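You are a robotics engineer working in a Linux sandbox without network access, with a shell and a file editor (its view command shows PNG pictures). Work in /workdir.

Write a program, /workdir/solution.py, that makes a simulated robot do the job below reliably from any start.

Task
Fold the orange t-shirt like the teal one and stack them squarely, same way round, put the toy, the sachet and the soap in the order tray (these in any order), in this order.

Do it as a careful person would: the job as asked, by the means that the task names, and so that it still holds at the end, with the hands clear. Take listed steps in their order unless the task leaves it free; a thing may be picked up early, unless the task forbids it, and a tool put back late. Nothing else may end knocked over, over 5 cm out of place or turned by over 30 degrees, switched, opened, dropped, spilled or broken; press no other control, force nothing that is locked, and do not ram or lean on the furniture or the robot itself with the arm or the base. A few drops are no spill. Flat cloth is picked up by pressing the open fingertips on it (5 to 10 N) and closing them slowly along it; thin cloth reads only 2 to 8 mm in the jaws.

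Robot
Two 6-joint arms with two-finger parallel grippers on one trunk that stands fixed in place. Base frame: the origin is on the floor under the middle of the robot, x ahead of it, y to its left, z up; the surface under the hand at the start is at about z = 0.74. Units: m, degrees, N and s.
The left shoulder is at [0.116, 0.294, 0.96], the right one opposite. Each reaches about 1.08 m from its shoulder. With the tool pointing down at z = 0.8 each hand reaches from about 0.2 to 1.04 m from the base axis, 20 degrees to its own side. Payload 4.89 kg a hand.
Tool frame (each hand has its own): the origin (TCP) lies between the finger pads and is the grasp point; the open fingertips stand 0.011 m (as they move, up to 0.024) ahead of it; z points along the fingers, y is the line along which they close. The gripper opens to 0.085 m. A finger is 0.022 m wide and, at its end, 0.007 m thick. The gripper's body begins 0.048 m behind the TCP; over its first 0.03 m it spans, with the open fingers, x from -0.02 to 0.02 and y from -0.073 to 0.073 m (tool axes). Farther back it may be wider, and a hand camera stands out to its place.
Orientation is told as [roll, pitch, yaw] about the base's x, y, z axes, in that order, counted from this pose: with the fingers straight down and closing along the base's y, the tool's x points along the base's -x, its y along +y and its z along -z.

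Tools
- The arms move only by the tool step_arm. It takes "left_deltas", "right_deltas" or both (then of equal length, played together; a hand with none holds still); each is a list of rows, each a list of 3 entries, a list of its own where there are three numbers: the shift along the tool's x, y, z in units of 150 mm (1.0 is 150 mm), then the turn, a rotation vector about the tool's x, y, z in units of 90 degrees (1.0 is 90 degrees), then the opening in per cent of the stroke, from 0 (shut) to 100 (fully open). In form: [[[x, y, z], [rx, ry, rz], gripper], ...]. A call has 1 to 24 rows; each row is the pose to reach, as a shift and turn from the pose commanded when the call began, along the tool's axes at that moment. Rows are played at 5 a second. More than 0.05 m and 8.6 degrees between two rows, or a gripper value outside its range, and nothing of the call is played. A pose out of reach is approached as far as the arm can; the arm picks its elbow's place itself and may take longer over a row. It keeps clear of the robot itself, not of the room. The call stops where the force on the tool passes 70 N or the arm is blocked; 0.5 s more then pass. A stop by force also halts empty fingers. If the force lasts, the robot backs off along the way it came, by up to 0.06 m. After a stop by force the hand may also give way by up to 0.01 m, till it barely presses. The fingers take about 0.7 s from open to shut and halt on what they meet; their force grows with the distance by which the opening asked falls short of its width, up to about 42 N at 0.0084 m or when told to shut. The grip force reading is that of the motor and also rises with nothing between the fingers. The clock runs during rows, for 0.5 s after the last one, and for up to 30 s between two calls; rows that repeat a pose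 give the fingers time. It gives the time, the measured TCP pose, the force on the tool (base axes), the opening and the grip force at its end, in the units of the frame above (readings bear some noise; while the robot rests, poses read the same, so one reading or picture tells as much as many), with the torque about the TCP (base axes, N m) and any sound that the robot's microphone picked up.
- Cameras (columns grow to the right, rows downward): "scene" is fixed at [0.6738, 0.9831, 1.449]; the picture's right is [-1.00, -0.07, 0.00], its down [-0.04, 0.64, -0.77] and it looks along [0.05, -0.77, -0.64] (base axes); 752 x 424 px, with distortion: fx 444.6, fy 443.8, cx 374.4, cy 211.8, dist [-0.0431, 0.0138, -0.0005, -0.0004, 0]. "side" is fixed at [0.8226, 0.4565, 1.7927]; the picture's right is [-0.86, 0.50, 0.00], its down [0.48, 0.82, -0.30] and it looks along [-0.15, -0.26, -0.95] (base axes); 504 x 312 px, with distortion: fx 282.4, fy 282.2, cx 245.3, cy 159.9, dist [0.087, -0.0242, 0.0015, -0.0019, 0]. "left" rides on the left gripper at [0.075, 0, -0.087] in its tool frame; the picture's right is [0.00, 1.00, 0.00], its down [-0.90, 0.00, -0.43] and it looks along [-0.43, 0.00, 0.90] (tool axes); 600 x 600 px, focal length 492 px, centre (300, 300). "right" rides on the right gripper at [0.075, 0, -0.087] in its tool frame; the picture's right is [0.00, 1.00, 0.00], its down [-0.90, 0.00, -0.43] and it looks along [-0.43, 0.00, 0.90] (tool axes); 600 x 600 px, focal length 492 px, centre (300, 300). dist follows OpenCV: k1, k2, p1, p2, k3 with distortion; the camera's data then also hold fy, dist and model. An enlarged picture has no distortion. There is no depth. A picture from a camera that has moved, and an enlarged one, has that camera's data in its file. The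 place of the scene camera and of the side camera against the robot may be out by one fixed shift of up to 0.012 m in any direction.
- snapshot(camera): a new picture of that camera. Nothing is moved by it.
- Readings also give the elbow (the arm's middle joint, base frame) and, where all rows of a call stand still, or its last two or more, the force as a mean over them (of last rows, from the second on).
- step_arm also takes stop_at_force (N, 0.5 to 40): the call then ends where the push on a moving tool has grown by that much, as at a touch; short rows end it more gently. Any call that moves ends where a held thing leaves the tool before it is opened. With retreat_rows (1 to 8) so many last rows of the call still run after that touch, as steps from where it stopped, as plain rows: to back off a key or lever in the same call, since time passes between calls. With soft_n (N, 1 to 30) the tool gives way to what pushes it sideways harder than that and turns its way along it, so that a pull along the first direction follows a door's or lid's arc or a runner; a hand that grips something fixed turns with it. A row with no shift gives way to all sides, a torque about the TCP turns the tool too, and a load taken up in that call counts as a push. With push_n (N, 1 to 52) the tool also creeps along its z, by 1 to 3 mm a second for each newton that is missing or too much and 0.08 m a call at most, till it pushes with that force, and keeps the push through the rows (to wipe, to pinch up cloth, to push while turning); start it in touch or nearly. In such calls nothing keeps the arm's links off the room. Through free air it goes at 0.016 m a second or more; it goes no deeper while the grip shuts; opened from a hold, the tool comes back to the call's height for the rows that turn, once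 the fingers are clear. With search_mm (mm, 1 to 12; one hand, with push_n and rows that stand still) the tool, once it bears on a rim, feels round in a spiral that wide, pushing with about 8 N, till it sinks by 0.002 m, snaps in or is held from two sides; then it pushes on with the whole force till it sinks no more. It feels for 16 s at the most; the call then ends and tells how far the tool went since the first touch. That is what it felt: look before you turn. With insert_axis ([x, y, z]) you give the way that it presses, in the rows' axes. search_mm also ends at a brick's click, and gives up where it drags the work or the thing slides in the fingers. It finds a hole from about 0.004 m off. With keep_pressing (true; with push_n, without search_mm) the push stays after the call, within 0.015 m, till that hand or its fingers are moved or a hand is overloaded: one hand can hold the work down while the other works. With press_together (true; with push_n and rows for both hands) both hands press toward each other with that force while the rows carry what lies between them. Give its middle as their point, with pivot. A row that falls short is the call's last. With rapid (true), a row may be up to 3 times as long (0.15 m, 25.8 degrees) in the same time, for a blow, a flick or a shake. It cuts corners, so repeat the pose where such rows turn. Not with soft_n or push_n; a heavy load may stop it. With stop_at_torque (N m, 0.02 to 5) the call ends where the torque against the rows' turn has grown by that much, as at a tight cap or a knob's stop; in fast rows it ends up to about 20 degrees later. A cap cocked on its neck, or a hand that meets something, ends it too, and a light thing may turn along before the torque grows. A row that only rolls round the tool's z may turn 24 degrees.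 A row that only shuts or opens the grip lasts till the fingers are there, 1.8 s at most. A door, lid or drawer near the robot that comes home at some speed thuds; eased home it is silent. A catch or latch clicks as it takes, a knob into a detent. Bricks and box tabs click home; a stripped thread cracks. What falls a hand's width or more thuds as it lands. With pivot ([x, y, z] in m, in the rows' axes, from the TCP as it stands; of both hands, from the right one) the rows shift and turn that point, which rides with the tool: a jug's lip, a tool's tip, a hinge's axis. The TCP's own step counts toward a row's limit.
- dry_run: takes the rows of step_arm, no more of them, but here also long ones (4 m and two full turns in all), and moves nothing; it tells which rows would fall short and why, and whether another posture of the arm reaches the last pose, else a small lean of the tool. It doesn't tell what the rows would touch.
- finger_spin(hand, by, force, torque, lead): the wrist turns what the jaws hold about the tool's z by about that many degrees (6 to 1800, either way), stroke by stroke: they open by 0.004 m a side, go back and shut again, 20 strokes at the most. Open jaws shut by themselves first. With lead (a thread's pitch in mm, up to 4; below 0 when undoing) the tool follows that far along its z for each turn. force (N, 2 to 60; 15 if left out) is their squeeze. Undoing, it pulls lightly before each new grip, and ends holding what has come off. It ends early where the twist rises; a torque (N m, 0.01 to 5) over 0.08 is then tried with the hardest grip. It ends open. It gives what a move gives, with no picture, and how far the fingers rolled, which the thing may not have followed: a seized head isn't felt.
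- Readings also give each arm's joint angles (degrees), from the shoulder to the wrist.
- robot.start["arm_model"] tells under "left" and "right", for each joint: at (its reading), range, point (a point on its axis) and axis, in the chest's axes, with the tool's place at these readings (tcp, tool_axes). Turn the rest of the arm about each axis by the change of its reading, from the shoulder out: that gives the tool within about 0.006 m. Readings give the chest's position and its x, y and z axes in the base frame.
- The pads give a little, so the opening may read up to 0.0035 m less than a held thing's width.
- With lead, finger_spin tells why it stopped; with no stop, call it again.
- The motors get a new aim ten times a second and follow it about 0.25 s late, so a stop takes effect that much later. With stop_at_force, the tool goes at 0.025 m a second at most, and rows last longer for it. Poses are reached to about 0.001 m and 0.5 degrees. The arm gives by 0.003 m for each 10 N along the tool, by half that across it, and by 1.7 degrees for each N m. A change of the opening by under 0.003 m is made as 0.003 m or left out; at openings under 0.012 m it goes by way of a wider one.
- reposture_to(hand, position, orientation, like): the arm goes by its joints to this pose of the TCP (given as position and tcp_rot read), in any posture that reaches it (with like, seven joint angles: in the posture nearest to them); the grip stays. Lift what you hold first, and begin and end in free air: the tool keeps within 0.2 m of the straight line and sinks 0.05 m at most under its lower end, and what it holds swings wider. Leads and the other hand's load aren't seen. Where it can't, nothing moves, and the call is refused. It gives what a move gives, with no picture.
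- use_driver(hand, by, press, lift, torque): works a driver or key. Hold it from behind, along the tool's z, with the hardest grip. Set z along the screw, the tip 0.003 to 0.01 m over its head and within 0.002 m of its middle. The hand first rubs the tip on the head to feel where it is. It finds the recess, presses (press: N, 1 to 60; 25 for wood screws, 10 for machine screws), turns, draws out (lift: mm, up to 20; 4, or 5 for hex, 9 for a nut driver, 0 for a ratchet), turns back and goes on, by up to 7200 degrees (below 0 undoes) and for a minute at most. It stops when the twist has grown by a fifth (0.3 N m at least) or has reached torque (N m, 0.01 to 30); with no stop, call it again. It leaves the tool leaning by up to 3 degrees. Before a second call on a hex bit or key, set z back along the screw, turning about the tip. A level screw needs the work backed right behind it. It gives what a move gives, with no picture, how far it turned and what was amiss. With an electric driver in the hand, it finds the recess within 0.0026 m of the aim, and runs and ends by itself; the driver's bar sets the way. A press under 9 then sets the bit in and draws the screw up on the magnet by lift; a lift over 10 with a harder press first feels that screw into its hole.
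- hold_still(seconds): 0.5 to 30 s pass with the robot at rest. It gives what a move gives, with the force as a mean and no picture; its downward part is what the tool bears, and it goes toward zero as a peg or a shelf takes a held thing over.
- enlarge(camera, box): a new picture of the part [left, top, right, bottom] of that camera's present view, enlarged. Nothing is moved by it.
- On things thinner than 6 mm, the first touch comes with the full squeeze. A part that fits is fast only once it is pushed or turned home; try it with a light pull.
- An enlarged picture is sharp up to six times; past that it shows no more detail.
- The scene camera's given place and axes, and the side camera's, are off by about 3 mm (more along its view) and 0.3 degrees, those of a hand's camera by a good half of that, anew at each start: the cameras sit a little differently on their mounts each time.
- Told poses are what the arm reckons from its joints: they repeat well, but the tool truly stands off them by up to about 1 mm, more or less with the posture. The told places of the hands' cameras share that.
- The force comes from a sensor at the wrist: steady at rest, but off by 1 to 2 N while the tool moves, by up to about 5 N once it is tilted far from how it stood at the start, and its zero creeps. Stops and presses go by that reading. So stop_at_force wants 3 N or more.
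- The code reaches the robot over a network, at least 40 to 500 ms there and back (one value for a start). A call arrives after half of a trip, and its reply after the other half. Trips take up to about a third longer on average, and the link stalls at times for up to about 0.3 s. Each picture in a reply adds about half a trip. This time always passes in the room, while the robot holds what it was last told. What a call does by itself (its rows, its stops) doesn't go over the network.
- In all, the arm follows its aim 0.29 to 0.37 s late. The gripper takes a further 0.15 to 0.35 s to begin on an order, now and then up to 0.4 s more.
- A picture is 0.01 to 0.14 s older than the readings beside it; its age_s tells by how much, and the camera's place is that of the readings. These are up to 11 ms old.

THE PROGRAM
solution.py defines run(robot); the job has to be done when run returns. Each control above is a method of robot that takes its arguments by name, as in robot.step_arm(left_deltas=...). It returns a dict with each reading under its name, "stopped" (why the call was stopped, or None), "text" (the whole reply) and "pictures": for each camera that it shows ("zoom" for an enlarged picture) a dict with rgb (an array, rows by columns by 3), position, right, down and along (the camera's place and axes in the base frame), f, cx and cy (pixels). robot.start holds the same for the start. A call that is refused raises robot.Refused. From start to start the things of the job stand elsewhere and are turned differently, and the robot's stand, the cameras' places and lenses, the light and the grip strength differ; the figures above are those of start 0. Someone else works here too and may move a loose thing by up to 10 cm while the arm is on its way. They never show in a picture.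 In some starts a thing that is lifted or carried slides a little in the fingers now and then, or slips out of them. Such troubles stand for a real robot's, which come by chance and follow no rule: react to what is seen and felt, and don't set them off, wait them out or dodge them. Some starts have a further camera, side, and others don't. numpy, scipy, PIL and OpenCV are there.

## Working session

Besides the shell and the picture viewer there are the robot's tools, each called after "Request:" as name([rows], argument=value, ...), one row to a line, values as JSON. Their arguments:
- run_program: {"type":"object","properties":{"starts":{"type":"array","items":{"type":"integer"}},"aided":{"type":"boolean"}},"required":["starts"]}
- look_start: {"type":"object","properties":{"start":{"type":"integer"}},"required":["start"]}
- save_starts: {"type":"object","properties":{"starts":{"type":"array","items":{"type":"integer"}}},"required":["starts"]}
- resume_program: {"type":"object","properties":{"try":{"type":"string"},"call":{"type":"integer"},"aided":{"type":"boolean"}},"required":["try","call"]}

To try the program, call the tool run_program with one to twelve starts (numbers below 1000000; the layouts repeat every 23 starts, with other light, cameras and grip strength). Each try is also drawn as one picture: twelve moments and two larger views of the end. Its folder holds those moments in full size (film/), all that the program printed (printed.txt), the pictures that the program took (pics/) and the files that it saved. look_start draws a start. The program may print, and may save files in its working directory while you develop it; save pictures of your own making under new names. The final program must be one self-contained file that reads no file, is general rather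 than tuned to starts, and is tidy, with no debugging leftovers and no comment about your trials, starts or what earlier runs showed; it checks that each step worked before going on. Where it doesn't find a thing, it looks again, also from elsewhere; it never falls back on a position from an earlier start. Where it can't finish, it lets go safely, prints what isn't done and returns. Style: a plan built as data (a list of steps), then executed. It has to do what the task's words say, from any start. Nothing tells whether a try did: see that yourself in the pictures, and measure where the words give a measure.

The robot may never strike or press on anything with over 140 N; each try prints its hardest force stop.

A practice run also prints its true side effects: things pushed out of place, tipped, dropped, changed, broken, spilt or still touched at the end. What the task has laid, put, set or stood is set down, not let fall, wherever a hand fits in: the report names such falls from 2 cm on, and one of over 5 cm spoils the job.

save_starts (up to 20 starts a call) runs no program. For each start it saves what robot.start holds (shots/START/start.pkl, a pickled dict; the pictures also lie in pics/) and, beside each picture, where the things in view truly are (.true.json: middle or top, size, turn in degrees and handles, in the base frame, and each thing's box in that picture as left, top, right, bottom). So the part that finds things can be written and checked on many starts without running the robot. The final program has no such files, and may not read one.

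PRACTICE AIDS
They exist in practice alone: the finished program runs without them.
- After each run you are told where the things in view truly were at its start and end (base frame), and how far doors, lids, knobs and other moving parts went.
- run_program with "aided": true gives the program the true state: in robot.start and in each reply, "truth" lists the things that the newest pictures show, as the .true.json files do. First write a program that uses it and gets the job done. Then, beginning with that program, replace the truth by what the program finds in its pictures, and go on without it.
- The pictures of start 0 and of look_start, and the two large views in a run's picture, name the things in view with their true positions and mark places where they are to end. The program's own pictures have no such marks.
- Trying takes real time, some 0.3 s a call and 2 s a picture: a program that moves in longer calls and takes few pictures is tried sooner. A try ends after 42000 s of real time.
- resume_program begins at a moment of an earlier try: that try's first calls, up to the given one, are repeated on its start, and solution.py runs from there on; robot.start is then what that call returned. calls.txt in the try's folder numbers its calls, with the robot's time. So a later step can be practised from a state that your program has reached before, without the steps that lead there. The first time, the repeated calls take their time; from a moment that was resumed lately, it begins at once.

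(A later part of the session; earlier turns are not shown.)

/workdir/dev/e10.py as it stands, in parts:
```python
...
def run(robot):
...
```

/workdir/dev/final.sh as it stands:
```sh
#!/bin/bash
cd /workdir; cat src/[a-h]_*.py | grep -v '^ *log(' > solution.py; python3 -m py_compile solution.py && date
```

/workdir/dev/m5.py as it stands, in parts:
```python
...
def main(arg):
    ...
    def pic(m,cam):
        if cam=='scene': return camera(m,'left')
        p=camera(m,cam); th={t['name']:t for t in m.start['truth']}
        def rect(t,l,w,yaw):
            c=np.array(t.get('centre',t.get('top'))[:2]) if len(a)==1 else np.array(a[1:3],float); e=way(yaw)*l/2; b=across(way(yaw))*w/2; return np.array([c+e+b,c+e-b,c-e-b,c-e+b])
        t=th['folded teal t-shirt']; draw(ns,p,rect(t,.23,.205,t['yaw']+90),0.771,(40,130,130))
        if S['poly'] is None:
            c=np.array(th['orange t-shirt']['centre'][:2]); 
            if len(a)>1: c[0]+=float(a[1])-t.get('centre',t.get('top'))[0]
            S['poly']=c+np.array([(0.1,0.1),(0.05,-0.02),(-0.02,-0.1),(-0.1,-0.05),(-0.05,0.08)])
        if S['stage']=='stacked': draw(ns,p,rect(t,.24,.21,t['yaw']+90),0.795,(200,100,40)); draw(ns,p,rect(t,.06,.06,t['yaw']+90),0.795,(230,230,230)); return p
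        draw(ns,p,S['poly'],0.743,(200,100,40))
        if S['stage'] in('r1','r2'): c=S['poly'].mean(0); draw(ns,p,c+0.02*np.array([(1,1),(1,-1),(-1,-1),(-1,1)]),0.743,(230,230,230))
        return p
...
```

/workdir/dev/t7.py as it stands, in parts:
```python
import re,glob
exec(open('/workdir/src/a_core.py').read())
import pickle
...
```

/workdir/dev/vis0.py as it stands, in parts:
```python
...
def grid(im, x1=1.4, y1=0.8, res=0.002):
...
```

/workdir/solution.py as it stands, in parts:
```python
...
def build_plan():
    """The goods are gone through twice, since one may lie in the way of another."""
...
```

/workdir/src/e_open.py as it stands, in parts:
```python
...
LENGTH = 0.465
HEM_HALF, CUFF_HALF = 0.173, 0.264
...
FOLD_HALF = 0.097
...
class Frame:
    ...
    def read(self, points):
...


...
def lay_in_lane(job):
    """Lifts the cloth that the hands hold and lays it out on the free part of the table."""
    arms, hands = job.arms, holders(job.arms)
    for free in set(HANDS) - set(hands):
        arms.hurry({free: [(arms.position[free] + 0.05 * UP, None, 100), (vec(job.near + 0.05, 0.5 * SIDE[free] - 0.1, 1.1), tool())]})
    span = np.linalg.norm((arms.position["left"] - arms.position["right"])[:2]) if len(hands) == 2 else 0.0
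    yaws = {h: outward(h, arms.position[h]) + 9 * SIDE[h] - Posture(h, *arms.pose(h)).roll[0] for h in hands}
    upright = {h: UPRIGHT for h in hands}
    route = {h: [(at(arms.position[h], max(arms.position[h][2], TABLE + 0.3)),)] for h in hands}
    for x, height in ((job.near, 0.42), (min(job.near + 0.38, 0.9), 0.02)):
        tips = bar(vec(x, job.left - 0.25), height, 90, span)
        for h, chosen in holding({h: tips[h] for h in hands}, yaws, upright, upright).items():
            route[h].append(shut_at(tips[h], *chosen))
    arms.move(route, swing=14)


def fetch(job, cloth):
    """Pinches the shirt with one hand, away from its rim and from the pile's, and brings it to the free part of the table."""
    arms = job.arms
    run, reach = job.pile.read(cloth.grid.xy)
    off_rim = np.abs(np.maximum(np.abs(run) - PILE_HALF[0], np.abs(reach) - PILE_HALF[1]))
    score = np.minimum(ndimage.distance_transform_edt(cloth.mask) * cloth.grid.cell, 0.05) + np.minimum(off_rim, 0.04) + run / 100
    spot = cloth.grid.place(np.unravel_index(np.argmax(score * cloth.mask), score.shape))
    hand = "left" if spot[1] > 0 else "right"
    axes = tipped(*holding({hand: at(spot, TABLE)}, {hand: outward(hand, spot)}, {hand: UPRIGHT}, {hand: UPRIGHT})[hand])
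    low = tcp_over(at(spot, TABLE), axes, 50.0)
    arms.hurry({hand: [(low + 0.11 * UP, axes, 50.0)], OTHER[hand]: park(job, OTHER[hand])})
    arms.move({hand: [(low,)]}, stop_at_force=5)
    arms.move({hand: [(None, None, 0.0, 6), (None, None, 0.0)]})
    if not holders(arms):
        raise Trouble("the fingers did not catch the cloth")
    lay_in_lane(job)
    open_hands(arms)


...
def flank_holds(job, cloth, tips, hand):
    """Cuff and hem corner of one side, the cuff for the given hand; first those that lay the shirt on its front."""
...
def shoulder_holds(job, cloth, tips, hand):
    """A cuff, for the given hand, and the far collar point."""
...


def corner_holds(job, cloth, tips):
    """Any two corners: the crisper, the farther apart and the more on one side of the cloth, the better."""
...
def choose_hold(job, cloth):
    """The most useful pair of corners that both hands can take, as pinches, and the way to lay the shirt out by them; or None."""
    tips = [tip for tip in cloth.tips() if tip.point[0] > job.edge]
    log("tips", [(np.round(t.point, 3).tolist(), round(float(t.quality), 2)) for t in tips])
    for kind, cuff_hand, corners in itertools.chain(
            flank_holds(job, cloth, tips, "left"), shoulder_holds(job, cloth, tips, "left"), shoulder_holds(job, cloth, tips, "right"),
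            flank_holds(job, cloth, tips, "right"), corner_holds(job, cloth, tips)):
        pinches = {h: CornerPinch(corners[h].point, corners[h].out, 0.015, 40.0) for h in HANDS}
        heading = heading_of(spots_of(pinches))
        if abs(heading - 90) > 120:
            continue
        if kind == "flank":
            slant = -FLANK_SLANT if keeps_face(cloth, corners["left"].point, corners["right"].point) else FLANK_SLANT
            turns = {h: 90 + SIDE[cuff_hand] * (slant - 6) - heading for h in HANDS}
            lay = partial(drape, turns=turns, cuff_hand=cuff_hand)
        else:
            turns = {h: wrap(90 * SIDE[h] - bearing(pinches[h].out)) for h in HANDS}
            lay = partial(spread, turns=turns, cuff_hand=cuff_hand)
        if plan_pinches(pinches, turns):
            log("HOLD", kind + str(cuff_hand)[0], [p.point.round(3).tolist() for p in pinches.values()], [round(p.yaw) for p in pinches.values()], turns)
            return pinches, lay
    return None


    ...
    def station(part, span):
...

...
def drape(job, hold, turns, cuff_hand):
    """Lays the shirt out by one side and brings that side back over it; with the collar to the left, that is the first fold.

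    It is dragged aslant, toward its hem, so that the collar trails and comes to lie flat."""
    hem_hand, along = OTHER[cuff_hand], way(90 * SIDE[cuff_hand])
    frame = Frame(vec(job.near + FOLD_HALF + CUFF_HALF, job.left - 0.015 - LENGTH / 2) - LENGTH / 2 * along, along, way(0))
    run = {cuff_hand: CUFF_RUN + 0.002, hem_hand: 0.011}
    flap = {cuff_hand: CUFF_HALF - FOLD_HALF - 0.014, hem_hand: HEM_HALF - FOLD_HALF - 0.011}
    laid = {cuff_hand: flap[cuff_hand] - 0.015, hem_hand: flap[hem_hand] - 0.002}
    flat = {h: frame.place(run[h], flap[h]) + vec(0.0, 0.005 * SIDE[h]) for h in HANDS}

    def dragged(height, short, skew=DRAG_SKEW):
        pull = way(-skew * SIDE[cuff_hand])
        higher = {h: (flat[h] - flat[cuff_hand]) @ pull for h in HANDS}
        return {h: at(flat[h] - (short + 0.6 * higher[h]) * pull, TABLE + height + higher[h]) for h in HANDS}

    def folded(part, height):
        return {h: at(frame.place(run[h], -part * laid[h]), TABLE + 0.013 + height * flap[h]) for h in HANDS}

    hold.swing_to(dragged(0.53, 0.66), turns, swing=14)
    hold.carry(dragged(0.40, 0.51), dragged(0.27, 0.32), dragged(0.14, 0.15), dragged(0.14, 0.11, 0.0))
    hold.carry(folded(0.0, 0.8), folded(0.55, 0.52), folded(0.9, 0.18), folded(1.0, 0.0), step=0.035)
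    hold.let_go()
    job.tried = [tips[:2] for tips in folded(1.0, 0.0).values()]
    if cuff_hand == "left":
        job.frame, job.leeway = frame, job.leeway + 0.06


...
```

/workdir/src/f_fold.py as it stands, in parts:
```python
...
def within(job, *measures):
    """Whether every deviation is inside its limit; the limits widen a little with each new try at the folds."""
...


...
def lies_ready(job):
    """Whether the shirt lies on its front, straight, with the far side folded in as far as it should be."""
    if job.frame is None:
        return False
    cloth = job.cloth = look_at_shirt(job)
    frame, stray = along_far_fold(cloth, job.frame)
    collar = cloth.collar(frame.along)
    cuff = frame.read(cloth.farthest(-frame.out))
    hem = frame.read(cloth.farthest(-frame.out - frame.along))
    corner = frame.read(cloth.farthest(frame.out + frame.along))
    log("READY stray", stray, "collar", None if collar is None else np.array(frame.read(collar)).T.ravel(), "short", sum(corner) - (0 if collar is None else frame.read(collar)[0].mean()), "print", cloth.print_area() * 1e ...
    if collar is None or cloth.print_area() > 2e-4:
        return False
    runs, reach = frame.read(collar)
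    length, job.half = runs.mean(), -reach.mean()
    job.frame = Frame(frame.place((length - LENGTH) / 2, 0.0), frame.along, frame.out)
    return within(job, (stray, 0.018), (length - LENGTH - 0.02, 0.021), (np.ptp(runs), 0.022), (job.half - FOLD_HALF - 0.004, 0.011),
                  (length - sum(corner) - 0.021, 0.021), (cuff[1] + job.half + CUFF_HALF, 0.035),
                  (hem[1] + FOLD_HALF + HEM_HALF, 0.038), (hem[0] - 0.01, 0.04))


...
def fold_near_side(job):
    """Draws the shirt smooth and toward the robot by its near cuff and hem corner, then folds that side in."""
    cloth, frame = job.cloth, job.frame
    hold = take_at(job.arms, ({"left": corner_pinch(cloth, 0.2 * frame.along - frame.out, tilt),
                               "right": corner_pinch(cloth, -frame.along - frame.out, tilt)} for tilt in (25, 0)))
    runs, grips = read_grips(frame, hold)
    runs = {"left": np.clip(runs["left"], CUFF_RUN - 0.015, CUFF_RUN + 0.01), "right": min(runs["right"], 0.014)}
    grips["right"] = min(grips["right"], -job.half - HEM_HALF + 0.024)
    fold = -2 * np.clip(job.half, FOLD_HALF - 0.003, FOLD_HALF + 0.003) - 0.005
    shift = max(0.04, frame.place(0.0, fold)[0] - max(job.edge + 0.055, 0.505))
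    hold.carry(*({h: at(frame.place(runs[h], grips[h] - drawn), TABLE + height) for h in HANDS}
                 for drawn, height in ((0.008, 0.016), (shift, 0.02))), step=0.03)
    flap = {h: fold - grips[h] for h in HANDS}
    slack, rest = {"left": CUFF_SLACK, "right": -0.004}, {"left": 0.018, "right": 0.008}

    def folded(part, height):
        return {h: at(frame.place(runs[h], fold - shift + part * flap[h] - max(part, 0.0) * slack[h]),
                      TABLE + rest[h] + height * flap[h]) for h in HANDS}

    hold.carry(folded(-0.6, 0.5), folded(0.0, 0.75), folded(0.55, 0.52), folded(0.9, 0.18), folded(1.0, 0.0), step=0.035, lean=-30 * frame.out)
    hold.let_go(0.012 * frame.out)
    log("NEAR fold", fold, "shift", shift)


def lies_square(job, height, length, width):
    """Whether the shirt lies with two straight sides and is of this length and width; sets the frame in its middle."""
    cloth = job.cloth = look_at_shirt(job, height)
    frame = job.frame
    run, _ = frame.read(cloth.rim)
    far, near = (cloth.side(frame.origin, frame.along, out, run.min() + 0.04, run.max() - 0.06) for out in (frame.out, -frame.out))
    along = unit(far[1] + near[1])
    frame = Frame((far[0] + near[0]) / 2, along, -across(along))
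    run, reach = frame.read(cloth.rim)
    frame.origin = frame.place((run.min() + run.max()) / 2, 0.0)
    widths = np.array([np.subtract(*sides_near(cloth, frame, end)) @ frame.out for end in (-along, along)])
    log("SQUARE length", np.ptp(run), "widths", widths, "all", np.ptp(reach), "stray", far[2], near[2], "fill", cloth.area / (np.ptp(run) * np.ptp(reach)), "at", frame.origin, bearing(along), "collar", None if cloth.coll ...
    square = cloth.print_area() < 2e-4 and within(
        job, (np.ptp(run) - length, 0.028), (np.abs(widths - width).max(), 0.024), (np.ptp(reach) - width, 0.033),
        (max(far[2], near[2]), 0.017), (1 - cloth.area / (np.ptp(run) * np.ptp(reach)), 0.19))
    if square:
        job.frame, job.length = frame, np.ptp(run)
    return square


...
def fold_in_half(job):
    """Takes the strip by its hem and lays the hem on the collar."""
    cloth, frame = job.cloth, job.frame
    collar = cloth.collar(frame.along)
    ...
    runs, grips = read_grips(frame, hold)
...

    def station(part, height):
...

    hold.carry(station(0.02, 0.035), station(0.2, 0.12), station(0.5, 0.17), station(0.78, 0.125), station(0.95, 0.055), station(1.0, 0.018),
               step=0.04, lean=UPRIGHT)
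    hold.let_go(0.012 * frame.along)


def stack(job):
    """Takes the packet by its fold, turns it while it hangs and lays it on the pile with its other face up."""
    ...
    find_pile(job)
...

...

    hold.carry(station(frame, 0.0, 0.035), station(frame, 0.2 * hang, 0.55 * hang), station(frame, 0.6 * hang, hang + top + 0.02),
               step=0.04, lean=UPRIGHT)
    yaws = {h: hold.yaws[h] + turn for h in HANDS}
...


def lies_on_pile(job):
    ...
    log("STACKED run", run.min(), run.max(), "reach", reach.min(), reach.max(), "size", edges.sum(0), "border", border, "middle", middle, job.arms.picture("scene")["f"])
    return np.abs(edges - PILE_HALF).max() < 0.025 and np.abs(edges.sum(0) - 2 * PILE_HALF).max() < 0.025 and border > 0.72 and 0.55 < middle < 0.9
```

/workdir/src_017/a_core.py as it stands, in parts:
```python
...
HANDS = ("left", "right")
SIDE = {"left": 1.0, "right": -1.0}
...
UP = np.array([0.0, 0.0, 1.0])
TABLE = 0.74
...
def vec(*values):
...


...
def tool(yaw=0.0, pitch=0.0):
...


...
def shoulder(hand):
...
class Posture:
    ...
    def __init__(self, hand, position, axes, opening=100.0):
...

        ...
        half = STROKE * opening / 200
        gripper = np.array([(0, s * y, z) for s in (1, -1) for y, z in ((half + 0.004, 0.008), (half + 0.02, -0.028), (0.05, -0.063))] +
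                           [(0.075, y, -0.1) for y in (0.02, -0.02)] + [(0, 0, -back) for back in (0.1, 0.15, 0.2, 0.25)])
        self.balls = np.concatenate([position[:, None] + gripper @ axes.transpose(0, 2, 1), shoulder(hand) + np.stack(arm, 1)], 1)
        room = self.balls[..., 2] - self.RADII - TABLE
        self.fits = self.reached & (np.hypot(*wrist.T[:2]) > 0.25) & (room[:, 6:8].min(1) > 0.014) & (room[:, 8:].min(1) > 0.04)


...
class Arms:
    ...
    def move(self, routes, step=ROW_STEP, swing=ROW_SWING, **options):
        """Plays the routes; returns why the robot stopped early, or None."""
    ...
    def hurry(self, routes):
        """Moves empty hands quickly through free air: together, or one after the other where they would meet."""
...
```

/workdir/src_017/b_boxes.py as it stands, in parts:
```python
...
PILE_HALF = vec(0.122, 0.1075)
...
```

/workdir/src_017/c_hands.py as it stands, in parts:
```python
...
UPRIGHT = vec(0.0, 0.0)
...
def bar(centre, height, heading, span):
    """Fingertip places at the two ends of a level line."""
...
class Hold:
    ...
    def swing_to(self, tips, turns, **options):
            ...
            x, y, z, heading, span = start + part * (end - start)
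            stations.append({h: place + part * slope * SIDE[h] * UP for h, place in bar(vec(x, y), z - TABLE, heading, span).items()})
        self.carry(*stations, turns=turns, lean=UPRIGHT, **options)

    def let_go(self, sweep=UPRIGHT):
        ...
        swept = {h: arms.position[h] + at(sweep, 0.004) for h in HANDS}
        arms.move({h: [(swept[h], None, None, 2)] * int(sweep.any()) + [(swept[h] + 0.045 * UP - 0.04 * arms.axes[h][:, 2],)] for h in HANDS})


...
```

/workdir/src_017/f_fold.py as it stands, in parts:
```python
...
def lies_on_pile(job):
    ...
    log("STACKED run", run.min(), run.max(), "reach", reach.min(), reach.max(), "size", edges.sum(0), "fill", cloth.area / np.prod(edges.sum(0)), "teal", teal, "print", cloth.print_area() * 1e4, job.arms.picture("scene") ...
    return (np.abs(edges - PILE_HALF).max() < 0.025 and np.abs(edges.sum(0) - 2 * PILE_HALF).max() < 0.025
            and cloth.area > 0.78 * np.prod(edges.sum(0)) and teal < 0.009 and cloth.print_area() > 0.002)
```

```bash
cd /workdir; python3 - <<'E'
def sub(p,a,b):
    s=open(p).read(); assert s.count(a)==1,(p,a,s.count(a)); open(p,'w').write(s.replace(a,b))
A,C,E,F='src/a_core.py','src/c_hands.py','src/e_open.py','src/f_fold.py'
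sub(A,'''        gripper = np.array([(0, s * y, z) for s in (1, -1) for y, z in ((half + 0.004, 0.008), (half + 0.02, -0.028), (0.05, -0.063))] +
''','''        finger = ((half + 0.004, 0.008), (half + 0.02, -0.028), (0.05, -0.063))
        gripper = np.array([(0, s * y, z) for s in (1, -1) for y, z in finger] +
''')
sub(A,'''gripper @ axes.transpose(0, 2, 1), shoulder(hand) + np.stack(arm, 1)], 1)''','''gripper @ axes.transpose(0, 2, 1),
                                     shoulder(hand) + np.stack(arm, 1)], 1)''')
sub(C,'''            stations.append({h: place + part * slope * SIDE[h] * UP for h, place in bar(vec(x, y), z - TABLE, heading, span).items()})
''','''            level = bar(vec(x, y), z - TABLE, heading, span)
            stations.append({h: level[h] + part * slope * SIDE[h] * UP for h in HANDS})
''')
sub(C,'''        arms.move({h: [(swept[h], None, None, 2)] * int(sweep.any()) + [(swept[h] + 0.045 * UP - 0.04 * arms.axes[h][:, 2],)] for h in HANDS})
''','''        clear = {h: swept[h] + 0.045 * UP - 0.04 * arms.axes[h][:, 2] for h in HANDS}
        arms.move({h: [(swept[h], None, None, 2), (clear[h],)] if sweep.any() else [(clear[h],)] for h in HANDS})
''')
sub(E,'''        arms.hurry({free: [(arms.position[free] + 0.05 * UP, None, 100), (vec(job.near + 0.05, 0.5 * SIDE[free] - 0.1, 1.1), tool())]})
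''','''        aside = vec(job.near + 0.05, 0.5 * SIDE[free] - 0.1, 1.1)
        arms.hurry({free: [(arms.position[free] + 0.05 * UP, None, 100), (aside, tool())]})
''')
sub(E,'''    score = np.minimum(ndimage.distance_transform_edt(cloth.mask) * cloth.grid.cell, 0.05) + np.minimum(off_rim, 0.04) + run / 100
''','''    inward = ndimage.distance_transform_edt(cloth.mask) * cloth.grid.cell
    score = np.minimum(inward, 0.05) + np.minimum(off_rim, 0.04) + run / 100
''')
sub(E,'''"""The most useful pair of corners that both hands can take, as pinches, and the way to lay the shirt out by them; or None."""''','''"""Pinches at the most useful pair of corners that the hands can take, and the way to lay the shirt out; or None."""''')
sub(E,'''            flank_holds(job, cloth, tips, "left"), shoulder_holds(job, cloth, tips, "left"), shoulder_holds(job, cloth, tips, "right"),
            flank_holds(job, cloth, tips, "right"), corner_holds(job, cloth, tips)):''','''            flank_holds(job, cloth, tips, "left"),
            shoulder_holds(job, cloth, tips, "left"),
            shoulder_holds(job, cloth, tips, "right"),
            flank_holds(job, cloth, tips, "right"),
            corner_holds(job, cloth, tips)):''')
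sub(F,'''    return within(job, (stray, 0.018), (length - LENGTH - 0.02, 0.021), (np.ptp(runs), 0.022), (job.half - FOLD_HALF - 0.004, 0.011),
                  (length - sum(corner) - 0.021, 0.021), (cuff[1] + job.half + CUFF_HALF, 0.035),
                  (hem[1] + FOLD_HALF + HEM_HALF, 0.038), (hem[0] - 0.01, 0.04))''','''    return within(job, (stray, 0.018), (length - LENGTH - 0.02, 0.021), (np.ptp(runs), 0.022),
                  (job.half - FOLD_HALF - 0.004, 0.011), (length - sum(corner) - 0.021, 0.021),
                  (cuff[1] + job.half + CUFF_HALF, 0.035), (hem[1] + FOLD_HALF + HEM_HALF, 0.038), (hem[0] - 0.01, 0.04))''')
sub(F,'''folded(0.9, 0.18), folded(1.0, 0.0), step=0.035, lean=-30 * frame.out)''','''folded(0.9, 0.18), folded(1.0, 0.0),
               step=0.035, lean=-30 * frame.out)''')
sub(F,'''run.min() + 0.04, run.max() - 0.06) for out in (frame.out, -frame.out))''','''run.min() + 0.04, run.max() - 0.06)
                 for out in (frame.out, -frame.out))''')
sub(F,'''station(0.78, 0.125), station(0.95, 0.055), station(1.0, 0.018),
               step=0.04, lean=UPRIGHT)''','''station(0.78, 0.125),
               station(0.95, 0.055), station(1.0, 0.018), step=0.04, lean=UPRIGHT)''')
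sub(F,'''station(frame, 0.2 * hang, 0.55 * hang), station(frame, 0.6 * hang, hang + top + 0.02),
               step=0.04, lean=UPRIGHT)''','''station(frame, 0.2 * hang, 0.55 * hang),
               station(frame, 0.6 * hang, hang + top + 0.02), step=0.04, lean=UPRIGHT)''')
sub(F,'''    return np.abs(edges - PILE_HALF).max() < 0.025 and np.abs(edges.sum(0) - 2 * PILE_HALF).max() < 0.025 and border > 0.72 and 0.55 < middle < 0.9
''','''    return (np.abs(edges - PILE_HALF).max() < 0.025 and np.abs(edges.sum(0) - 2 * PILE_HALF).max() < 0.025
            and border > 0.72 and 0.55 < middle < 0.9)
''')
E
sed -i 's/draw(ns,p,rect(t,.06,.06,t/draw(ns,p,rect(t,.08,.08,t/' dev/m5.py
dev/build.sh dev/e10.py; timeout 560 python3 dev/m5.py 0 1 2 6 0:0.72:0.45 0:0.72:0.41 0:0.70:0.45 0:0.68:0.46 0:0.38:0.46 0:0.36:0.25 2>&1 | cut -c1-300; MIRROR=1 timeout 100 python3 dev/m5.py 3 | cut -c1-300
```

```text
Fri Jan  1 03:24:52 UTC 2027
all done
S0; S1; HOLD cornersN ; S1; HOLD flankl ; S2; S3; S4; 
== 0 104
all done
S0; S1; HOLD cornersN ; S1; HOLD flankl ; S2; S3; S4; 
== 1 103
all done
S0; S1; HOLD cornersN ; S1; HOLD flankl ; S2; S3; S4; 
   [65] 4r t=10 ['REACH left row 0 0.197 0.131 -66','REACH left row 1 0.197 0.133 -67']

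== 2 107
all done
S0; S1; HOLD cornersN ; S1; HOLD flankl ; S2; S3; S4; 
== 6 105
stack it on the teal shirt: the arms cannot carry the shirt there
not done: stack it on the teal shirt
S0; S1; HOLD cornersN ; S1; HOLD flankl ; S2; S3; S4; TROUBLE the arms cannot carry the shirt there; 
   [59] 18r t=9 ['GAP row 1 0.005','GAP row 2 -0.002','GAP row 3 -0.006']

== 0:0.72:0.45 101
all done
S0; S1; HOLD cornersN ; S1; HOLD flankl ; S2; S3; S4; 
== 0:0.72:0.41 106
all done
S0; S1; HOLD cornersN ; S1; HOLD flankl ; S2; S3; S4; 
== 0:0.70:0.45 105
all done
S0; S1; HOLD cornersN ; S1; HOLD flankl ; S2; S3; S4; 
== 0:0.68:0.46 105
all done
S0; S1; HOLD cornersN ; S1; HOLD flankl ; S2; S3; S4; 
   [65] 4r t=10 ['GAP row 0 0.013','REACH left row 1 0.197 0.134 -29','GAP row 1 0.001']

   [66] 9r t=10 ['GAP row 0 -0.005']

== 0:0.38:0.46 107
all done
S0; S1; HOLD cornersN ; S1; HOLD flankl ; S2; S3; S4; 
   [65] 4r t=10 ['REACH left row 0 0.197 0.128 -80','REACH left row 1 0.197 0.130 -82']

== 0:0.36:0.25 108
all done
STEP 0 find the teal shirt
[1] 2r t=1.2 real=0 r [0.52,-0.3,1.09] [0,0,0] F[0,0,0] w0.085 g20
[2] 3r t=2.6 real=0 l [0.704,0.336,1.178] [0,16,-7] F[0,0,0] w0.085 g20
[4] 1r t=3.9 real=0 l [0.692,0.279,1.129] [0,25,-13] F[0,0,0] w0.085 g20
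PILE [0.663 0.285] 2.009
STEP 1 lay the orange shirt on its front and fold its far side in
[6] 3r t=5.6 real=0 l [0.594,0.299,1.09] [0,0,0] F[0,0,0] w0.085 g20 | r [0.604,-0.161,1.33] [0,0,0] F[0,0,0] w0.085 g20
LOOK area 0.023 print 0.0
[8] 4r t=7.5 real=0 l [0.55,0.42,1.08] [0,0,0] F[0,0,0] w0.085 g20 | r [0.769,-0.076,1.05] [0,0,0] F[0,0,0] w0.085 g20
tips [([0.709, -0.126], 0.87), ([0.789, -0.175], 0.9), ([0.907, 0.022], 1.0), ([0.76, 0.004], 0.42)]
HOLD cornersN [[0.907, 0.022], [0.709, -0.126]] [22, 18] {'left': 53.05235889967503, 'right': 72.20680939078463}
[10] 7r t=10.0 real=0 l [0.891,0.011,0.851] [0,-10,22] F[0,0,0] w0.034 g20 | r [0.724,-0.121,0.85] [0,0,18] F[0,0,0] w0.034 g20
pinch left [0.905 0.022] yaw 21.948 lean [9.275 3.738]
pinch right [ 0.709 -0.126] yaw 17.793 lean [0. 0.]
[13] 4r t=12.2 real=0 l [0.89,0.012,0.766] [0,-10,22] F[0,0,0] w0.004 g20 | r [0.723,-0.121,0.765] [0,0,18] F[0,0,0] w0.004 g20
[14] 17r t=16.4 real=0 l [0.434,-0.081,1.184] [0,0,75] F[0,0,0] w0.004 g20 | r [0.434,-0.281,1.184] [0,0,90] F[0,0,0] w0.004 g20
[15] 5r t=18.2 real=0 l [0.434,0.079,1.184] [0,0,75] F[0,0,0] w0.004 g20 | r [0.434,-0.441,1.184] [0,0,90] F[0,0,0] w0.004 g20 STOP force
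taut 0.505
[16] 16r t=22.2 real=0 l [0.94,0.072,0.776] [-10,-3,75] F[0,0,0] w0.004 g20 | r [0.944,-0.433,0.775] [0,0,90] F[0,0,0] w0.004 g20
[17] 1r t=23.2 real=0 l [0.94,0.072,0.776] [-10,-3,75] F[0,0,0] w0.0357 g20 | r [0.944,-0.433,0.775] [0,0,90] F[0,0,0] w0.0357 g20
[18] 2r t=24.4 real=0 l [0.933,0.072,0.864] [-10,-3,75] F[0,0,0] w0.0357 g20 | r [0.944,-0.433,0.864] [0,0,90] F[0,0,0] w0.0357 g20
STEP 1 lay the orange shirt on its front and fold its far side in
[19] 7r t=26.6 real=0 l [0.594,0.299,1.09] [0,0,0] F[0,0,0] w0.085 g20 | r [0.604,-0.161,1.33] [0,0,0] F[0,0,0] w0.085 g20
LOOK area 0.131 print 17.67
tips [([0.556, -0.254], 0.96), ([0.763, -0.36], 0.22), ([0.876, -0.36], 0.33), ([0.916, -0.339], 0.5), ([0.916, 0.105], 1.0), ([0.648, 0.105], 1.0), ([0.603, -0.163], 0.85)]
HOLD flankr [[0.648, 0.105], [0.556, -0.254]] [-46, 18] {'left': 6.092071838432602, 'right': 6.092071838432602}
[21] 6r t=28.9 real=0 l [0.658,0.094,0.85] [0,0,-46] F[0,0,0] w0.034 g20 | r [0.57,-0.249,0.85] [0,0,18] F[0,0,0] w0.034 g20
pinch left [0.646 0.103] yaw -46.208 lean [ 0. -0.]
pinch right [ 0.555 -0.255] yaw 18.297 lean [0. 0.]
[24] 4r t=31.1 real=0 l [0.656,0.092,0.765] [0,0,-46] F[0,0,0] w0.004 g20 | r [0.569,-0.25,0.765] [0,0,18] F[0,0,0] w0.004 g20
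[25] 17r t=35.3 real=0 l [0.347,-0.002,1.263] [0,0,-40] F[0,0,0] w0.004 g20 | r [0.416,-0.361,1.294] [0,0,24] F[0,0,0] w0.004 g20
[26] 19r t=39.9 real=0 l [0.921,0.097,0.817] [5,-1,-40] F[0,0,0] w0.004 g20 | r [0.956,-0.259,0.905] [1,-5,24] F[0,0,0] w0.004 g20
[27] 9r t=42.5 real=0 l [0.852,0.093,0.777] [0,0,-40] F[0,0,0] w0.004 g20 | r [0.777,-0.253,0.777] [0,0,24] F[0,0,0] w0.004 g20
[28] 1r t=43.5 real=0 l [0.852,0.093,0.777] [0,0,-40] F[0,0,0] w0.0357 g20 | r [0.777,-0.253,0.777] [0,0,24] F[0,0,0] w0.0357 g20
[29] 2r t=44.7 real=0 l [0.852,0.093,0.866] [0,0,-40] F[0,0,0] w0.0357 g20 | r [0.777,-0.253,0.866] [0,0,24] F[0,0,0] w0.0357 g20
STEP 1 lay the orange shirt on its front and fold its far side in
[30] 6r t=46.7 real=0 l [0.594,0.299,1.09] [0,0,0] F[0,0,0] w0.085 g20 | r [0.604,-0.161,1.33] [0,0,0] F[0,0,0] w0.085 g20
LOOK area 0.132 print 17.67
tips [([0.556, -0.254], 0.96), ([0.763, -0.36], 0.22), ([0.876, -0.36], 0.33), ([0.916, -0.339], 0.5), ([0.916, 0.105], 1.0), ([0.648, 0.105], 1.0), ([0.601, -0.164], 0.81)]
HOLD shouldersl [[0.556, -0.254], [0.876, -0.36]] [18, -92] {'left': -108.2960448541321, 'right': 1.833893344088665}
[32] 7r t=49.2 real=0 l [0.57,-0.249,0.85] [0,0,18] F[0,0,0] w0.034 g20 | r [0.876,-0.345,0.85] [0,0,-92] F[0,0,0] w0.034 g20
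pinch left [ 0.555 -0.255] yaw 18.296 lean [0. 0.]
pinch right [ 0.873 -0.36 ] yaw -91.834 lean [0. 0.]
[35] 4r t=51.4 real=0 l [0.569,-0.25,0.765] [0,0,18] F[0,0,0] w0.004 g20 | r [0.874,-0.345,0.765] [0,0,-92] F[0,0,0] w0.004 g20
[36] 17r t=55.6 real=0 l [0.434,0.051,1.148] [0,0,-90] F[0,0,0] w0.004 g20 | r [0.434,-0.233,1.241] [0,0,-90] F[0,0,0] w0.004 g20
[37] 4r t=57.2 real=0 l [0.434,0.087,1.136] [0,0,-90] F[0,0,0] w0.004 g20 | r [0.434,-0.269,1.252] [0,0,-90] F[0,0,0] w0.004 g20 STOP force
taut 0.359
[38] 17r t=61.4 real=0 l [0.899,0.08,0.775] [0,0,-90] F[0,0,0] w0.004 g20 | r [1.005,-0.266,0.777] [12,10,-89] F[0,0,0] w0.004 g20
[39] 1r t=62.4 real=0 l [0.899,0.08,0.775] [0,0,-90] F[0,0,0] w0.0357 g20 | r [1.005,-0.266,0.777] [12,10,-89] F[0,0,0] w0.0357 g20
[40] 2r t=63.6 real=0 l [0.899,0.08,0.864] [0,0,-90] F[0,0,0] w0.0357 g20 | r [0.997,-0.272,0.864] [12,10,-89] F[0,0,0] w0.0357 g20
STEP 1 lay the orange shirt on its front and fold its far side in
[41] 7r t=65.8 real=0 l [0.594,0.299,1.09] [0,0,0] F[0,0,0] w0.085 g20 | r [0.604,-0.161,1.33] [0,0,0] F[0,0,0] w0.085 g20
LOOK area 0.132 print 17.6
tips [([0.674, -0.356], 1.0), ([1.098, -0.22], 0.54), ([1.104, -0.175], 0.28), ([1.069, -0.068], 0.29), ([0.905, 0.097], 0.94), ([0.832, 0.024], 0.9), ([0.591, -0.1], 1.0)]
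HOLD flankl [[0.905, 0.097], [0.591, -0.1]] [-89, -25] {'left': 66.2179217674189, 'right': 66.2179217674189}
[43] 6r t=68.1 real=0 l [0.905,0.084,0.85] [0,-5,-89] F[0,0,0] w0.034 g20 | r [0.605,-0.107,0.85] [0,0,-25] F[0,0,0] w0.034 g20
pinch left [0.905 0.095] yaw -88.91 lean [ 0.095 -4.999]
pinch right [ 0.591 -0.101] yaw -24.511 lean [ 0. -0.]
[46] 4r t=70.3 real=0 l [0.905,0.082,0.766] [0,-5,-89] F[0,0,0] w0.004 g20 | r [0.604,-0.107,0.765] [0,0,-25] F[0,0,0] w0.004 g20
[47] 17r t=74.5 real=0 l [0.416,0.104,1.294] [0,0,-23] F[0,0,0] w0.004 g20 | r [0.347,-0.255,1.263] [0,0,42] F[0,0,0] w0.004 g20
[48] 19r t=79.1 real=0 l [0.948,0.001,0.906] [11,-24,-25] F[0,0,0] w0.004 g20 | r [0.923,-0.355,0.816] [0,0,42] F[0,0,0] w0.004 g20
[49] 9r t=81.7 real=0 l [0.777,-0.004,0.777] [0,0,-23] F[0,0,0] w0.004 g20 | r [0.852,-0.35,0.777] [0,0,42] F[0,0,0] w0.004 g20
[50] 1r t=82.7 real=0 l [0.777,-0.004,0.777] [0,0,-23] F[0,0,0] w0.0357 g20 | r [0.852,-0.35,0.777] [0,0,42] F[0,0,0] w0.0357 g20
[51] 2r t=83.9 real=0 l [0.777,-0.004,0.866] [0,0,-23] F[0,0,0] w0.0357 g20 | r [0.852,-0.35,0.866] [0,0,42] F[0,0,0] w0.0357 g20
[52] 6r t=85.9 real=0 l [0.594,0.299,1.09] [0,0,0] F[0,0,0] w0.085 g20 | r [0.604,-0.161,1.33] [0,0,0] F[0,0,0] w0.085 g20
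LOOK area 0.132 print 0.0
READY stray 0.0 collar [ 0.466 -0.043  0.466 -0.155] short -0.021 print 0.0 cuff [ 0.359 -0.361] hem [ 0.001 -0.27 ] moved [-0.     0.002] turn 0.0
STEP 2 fold its near side in
[54] 6r t=88.2 real=0 l [0.563,-0.002,0.852] [0,-25,-18] F[0,0,0] w0.0323 g20 | r [0.652,-0.355,0.852] [0,-25,46] F[0,0,0] w0.0323 g20
pinch left [ 0.555 -0.002] yaw -17.669 lean [23.821 -7.588]
pinch right [ 0.646 -0.36 ] yaw 46.139 lean [17.323 18.025]
[57] 4r t=90.4 real=0 l [0.562,-0.004,0.766] [0,-25,-18] F[0,0,0] w0.004 g20 | r [0.651,-0.355,0.767] [0,-25,46] F[0,0,0] w0.004 g20
[58] 6r t=92.4 real=0 l [0.416,-0.004,0.786] [0,-25,-18] F[0,0,0] w0.004 g20 | r [0.506,-0.356,0.786] [0,-25,46] F[0,0,0] w0.004 g20
[59] 13r t=95.8 real=0 l [0.703,-0.007,0.784] [-8,25,-20] F[0,0,0] w0.004 g20 | r [0.64,-0.348,0.774] [19,18,49] F[0,0,0] w0.004 g20
[60] 1r t=96.8 real=0 l [0.703,-0.007,0.784] [-8,25,-20] F[0,0,0] w0.0357 g20 | r [0.64,-0.348,0.774] [19,18,49] F[0,0,0] w0.0357 g20
[61] 4r t=98.4 real=0 l [0.732,-0.007,0.869] [-8,25,-20] F[0,0,0] w0.0357 g20 | r [0.67,-0.348,0.859] [19,18,49] F[0,0,0] w0.0357 g20
NEAR fold -0.203 shift 0.145
[62] 6r t=100.4 real=0 l [0.594,0.299,1.09] [0,0,0] F[0,0,0] w0.085 g20 | r [0.604,-0.161,1.33] [0,0,0] F[0,0,0] w0.085 g20
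LOOK area 0.087 print 0.0
SQUARE length 0.463 widths [0.192 0.192] all 0.192 stray 0.0 0.0 fill 0.982 at [ 0.674 -0.129] 90.0 collar [ 0.231  0.056  0.231 -0.055]
STEP 3 fold it in half
[64] 8r t=103.1 real=0 l [0.592,-0.354,0.854] [22,-34,-17] F[0,0,0] w0.0372 g20 | r [0.742,-0.357,0.854] [20,0,0] F[0,0,0] w0.0372 g20
pinch left [ 0.606 -0.361] yaw -10.0 lean [37.888 13.319]
pinch right [ 0.742 -0.361] yaw -0.0 lean [ 0. 20.]
[67] 10r t=106.5 real=0 l [0.591,-0.341,0.767] [22,-34,-17] F[0,0,0] w0.004 g20 | r [0.742,-0.344,0.766] [20,0,0] F[0,0,0] w0.004 g20
[68] 19r t=111.1 real=0 l [0.602,0.09,0.784] [5,-9,-10] F[0,0,0] w0.004 g20 | r [0.745,0.089,0.784] [6,8,0] F[0,0,0] w0.004 g20
[69] 1r t=112.1 real=0 l [0.602,0.09,0.784] [5,-9,-10] F[0,0,0] w0.0372 g20 | r [0.745,0.089,0.784] [6,8,0] F[0,0,0] w0.0372 g20
[70] 4r t=113.7 real=0 l [0.596,0.1,0.872] [5,-9,-10] F[0,0,0] w0.0372 g20 | r [0.751,0.096,0.872] [6,8,0] F[0,0,0] w0.0372 g20
[71] 6r t=115.7 real=0 l [0.594,0.299,1.09] [0,0,0] F[0,0,0] w0.085 g20 | r [0.604,-0.161,1.33] [0,0,0] F[0,0,0] w0.085 g20
LOOK area 0.046 print 0.0
SQUARE length 0.231 widths [0.197 0.197] all 0.197 stray 0.0 0.0 fill 1.006 at [ 0.673 -0.014] 90.0 collar None
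STEP 4 stack it on the teal shirt
[73] 2r t=117.2 real=0 l [0.692,0.279,1.129] [0,26,-13] F[0,0,0] w0.085 g20
PILE [0.663 0.285] 1.976
[75] 6r t=119.5 real=0 l [0.743,-0.122,0.851] [10,0,0] F[0,0,0] w0.0376 g20 | r [0.594,-0.122,0.853] [10,-20,-2] F[0,0,0] w0.0376 g20
pinch left [ 0.743 -0.129] yaw -0.0 lean [ 0. 10.]
pinch right [ 0.602 -0.129] yaw -0.0 lean [20. 10.]
[78] 10r t=122.9 real=0 l [0.743,-0.106,0.769] [10,0,0] F[0,0,0] w0.004 g20 | r [0.594,-0.106,0.771] [10,-20,-2] F[0,0,0] w0.004 g20
[79] 10r t=125.7 real=0 l [0.747,0.018,1.029] [3,9,0] F[0,0,0] w0.004 g20 | r [0.599,0.017,1.028] [6,-8,0] F[0,0,0] w0.004 g20
[80] 15r t=129.5 real=0 l [0.816,0.361,1.037] [0,0,92] F[0,0,0] w0.004 g20 | r [0.81,0.212,1.038] [-26,-19,96] F[0,0,0] w0.004 g20
[81] hold_still real=0
[82] 13r t=133.9 real=0 l [0.57,0.356,0.818] [2,10,92] F[0,0,0] w0.004 g20 | r [0.574,0.209,0.817] [-1,-5,92] F[0,0,0] w0.004 g20
[83] 1r t=134.9 real=0 l [0.57,0.356,0.818] [2,10,92] F[0,0,0] w0.0376 g20 | r [0.574,0.209,0.817] [-1,-5,92] F[0,0,0] w0.0376 g20
[84] 4r t=136.5 real=0 l [0.532,0.361,0.906] [2,10,92] F[0,0,0] w0.0376 g20 | r [0.534,0.204,0.906] [-1,-5,92] F[0,0,0] w0.0376 g20
[85] 7r t=138.7 real=0 l [0.532,0.361,1.02] [2,10,92] F[0,0,0] w0.0376 g20 | r [0.594,-0.301,1.09] [0,0,0] F[0,0,0] w0.085 g20
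[86] 5r t=140.5 real=0 l [0.692,0.279,1.129] [0,26,-13] F[0,0,0] w0.085 g20
STACKED run -0.121 0.121 reach -0.106 0.106 size [0.242 0.212] border 1.0 middle 0.735 492.0
[89] 2r t=142.3 real=0 l [0.594,0.299,1.09] [0,0,0] F[0,0,0] w0.085 g20 | r [0.594,-0.301,1.09] [0,0,0] F[0,0,0] w0.085 g20
```

```bash
cd /workdir; cp -r src src_018; dev/final.sh; cp solution.py dev/solution_018.py; grep -c "" solution.py; grep -n "^ *log(\|Logged\|truth" solution.py; python3 -c "import solution; print([s.words for s in solution.build_plan()])"
```

```text
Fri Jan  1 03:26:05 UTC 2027
1513
['find the teal shirt', 'lay the orange shirt on its front and fold its far side in', 'fold its near side in', 'fold it in half', 'stack it on the teal shirt', 'put the soap in the tray', 'put the sachet in the tray', 'put the toy in the tray', 'put the soap in the tray', 'put the sachet in the tray', 'put the toy in the tray']
```

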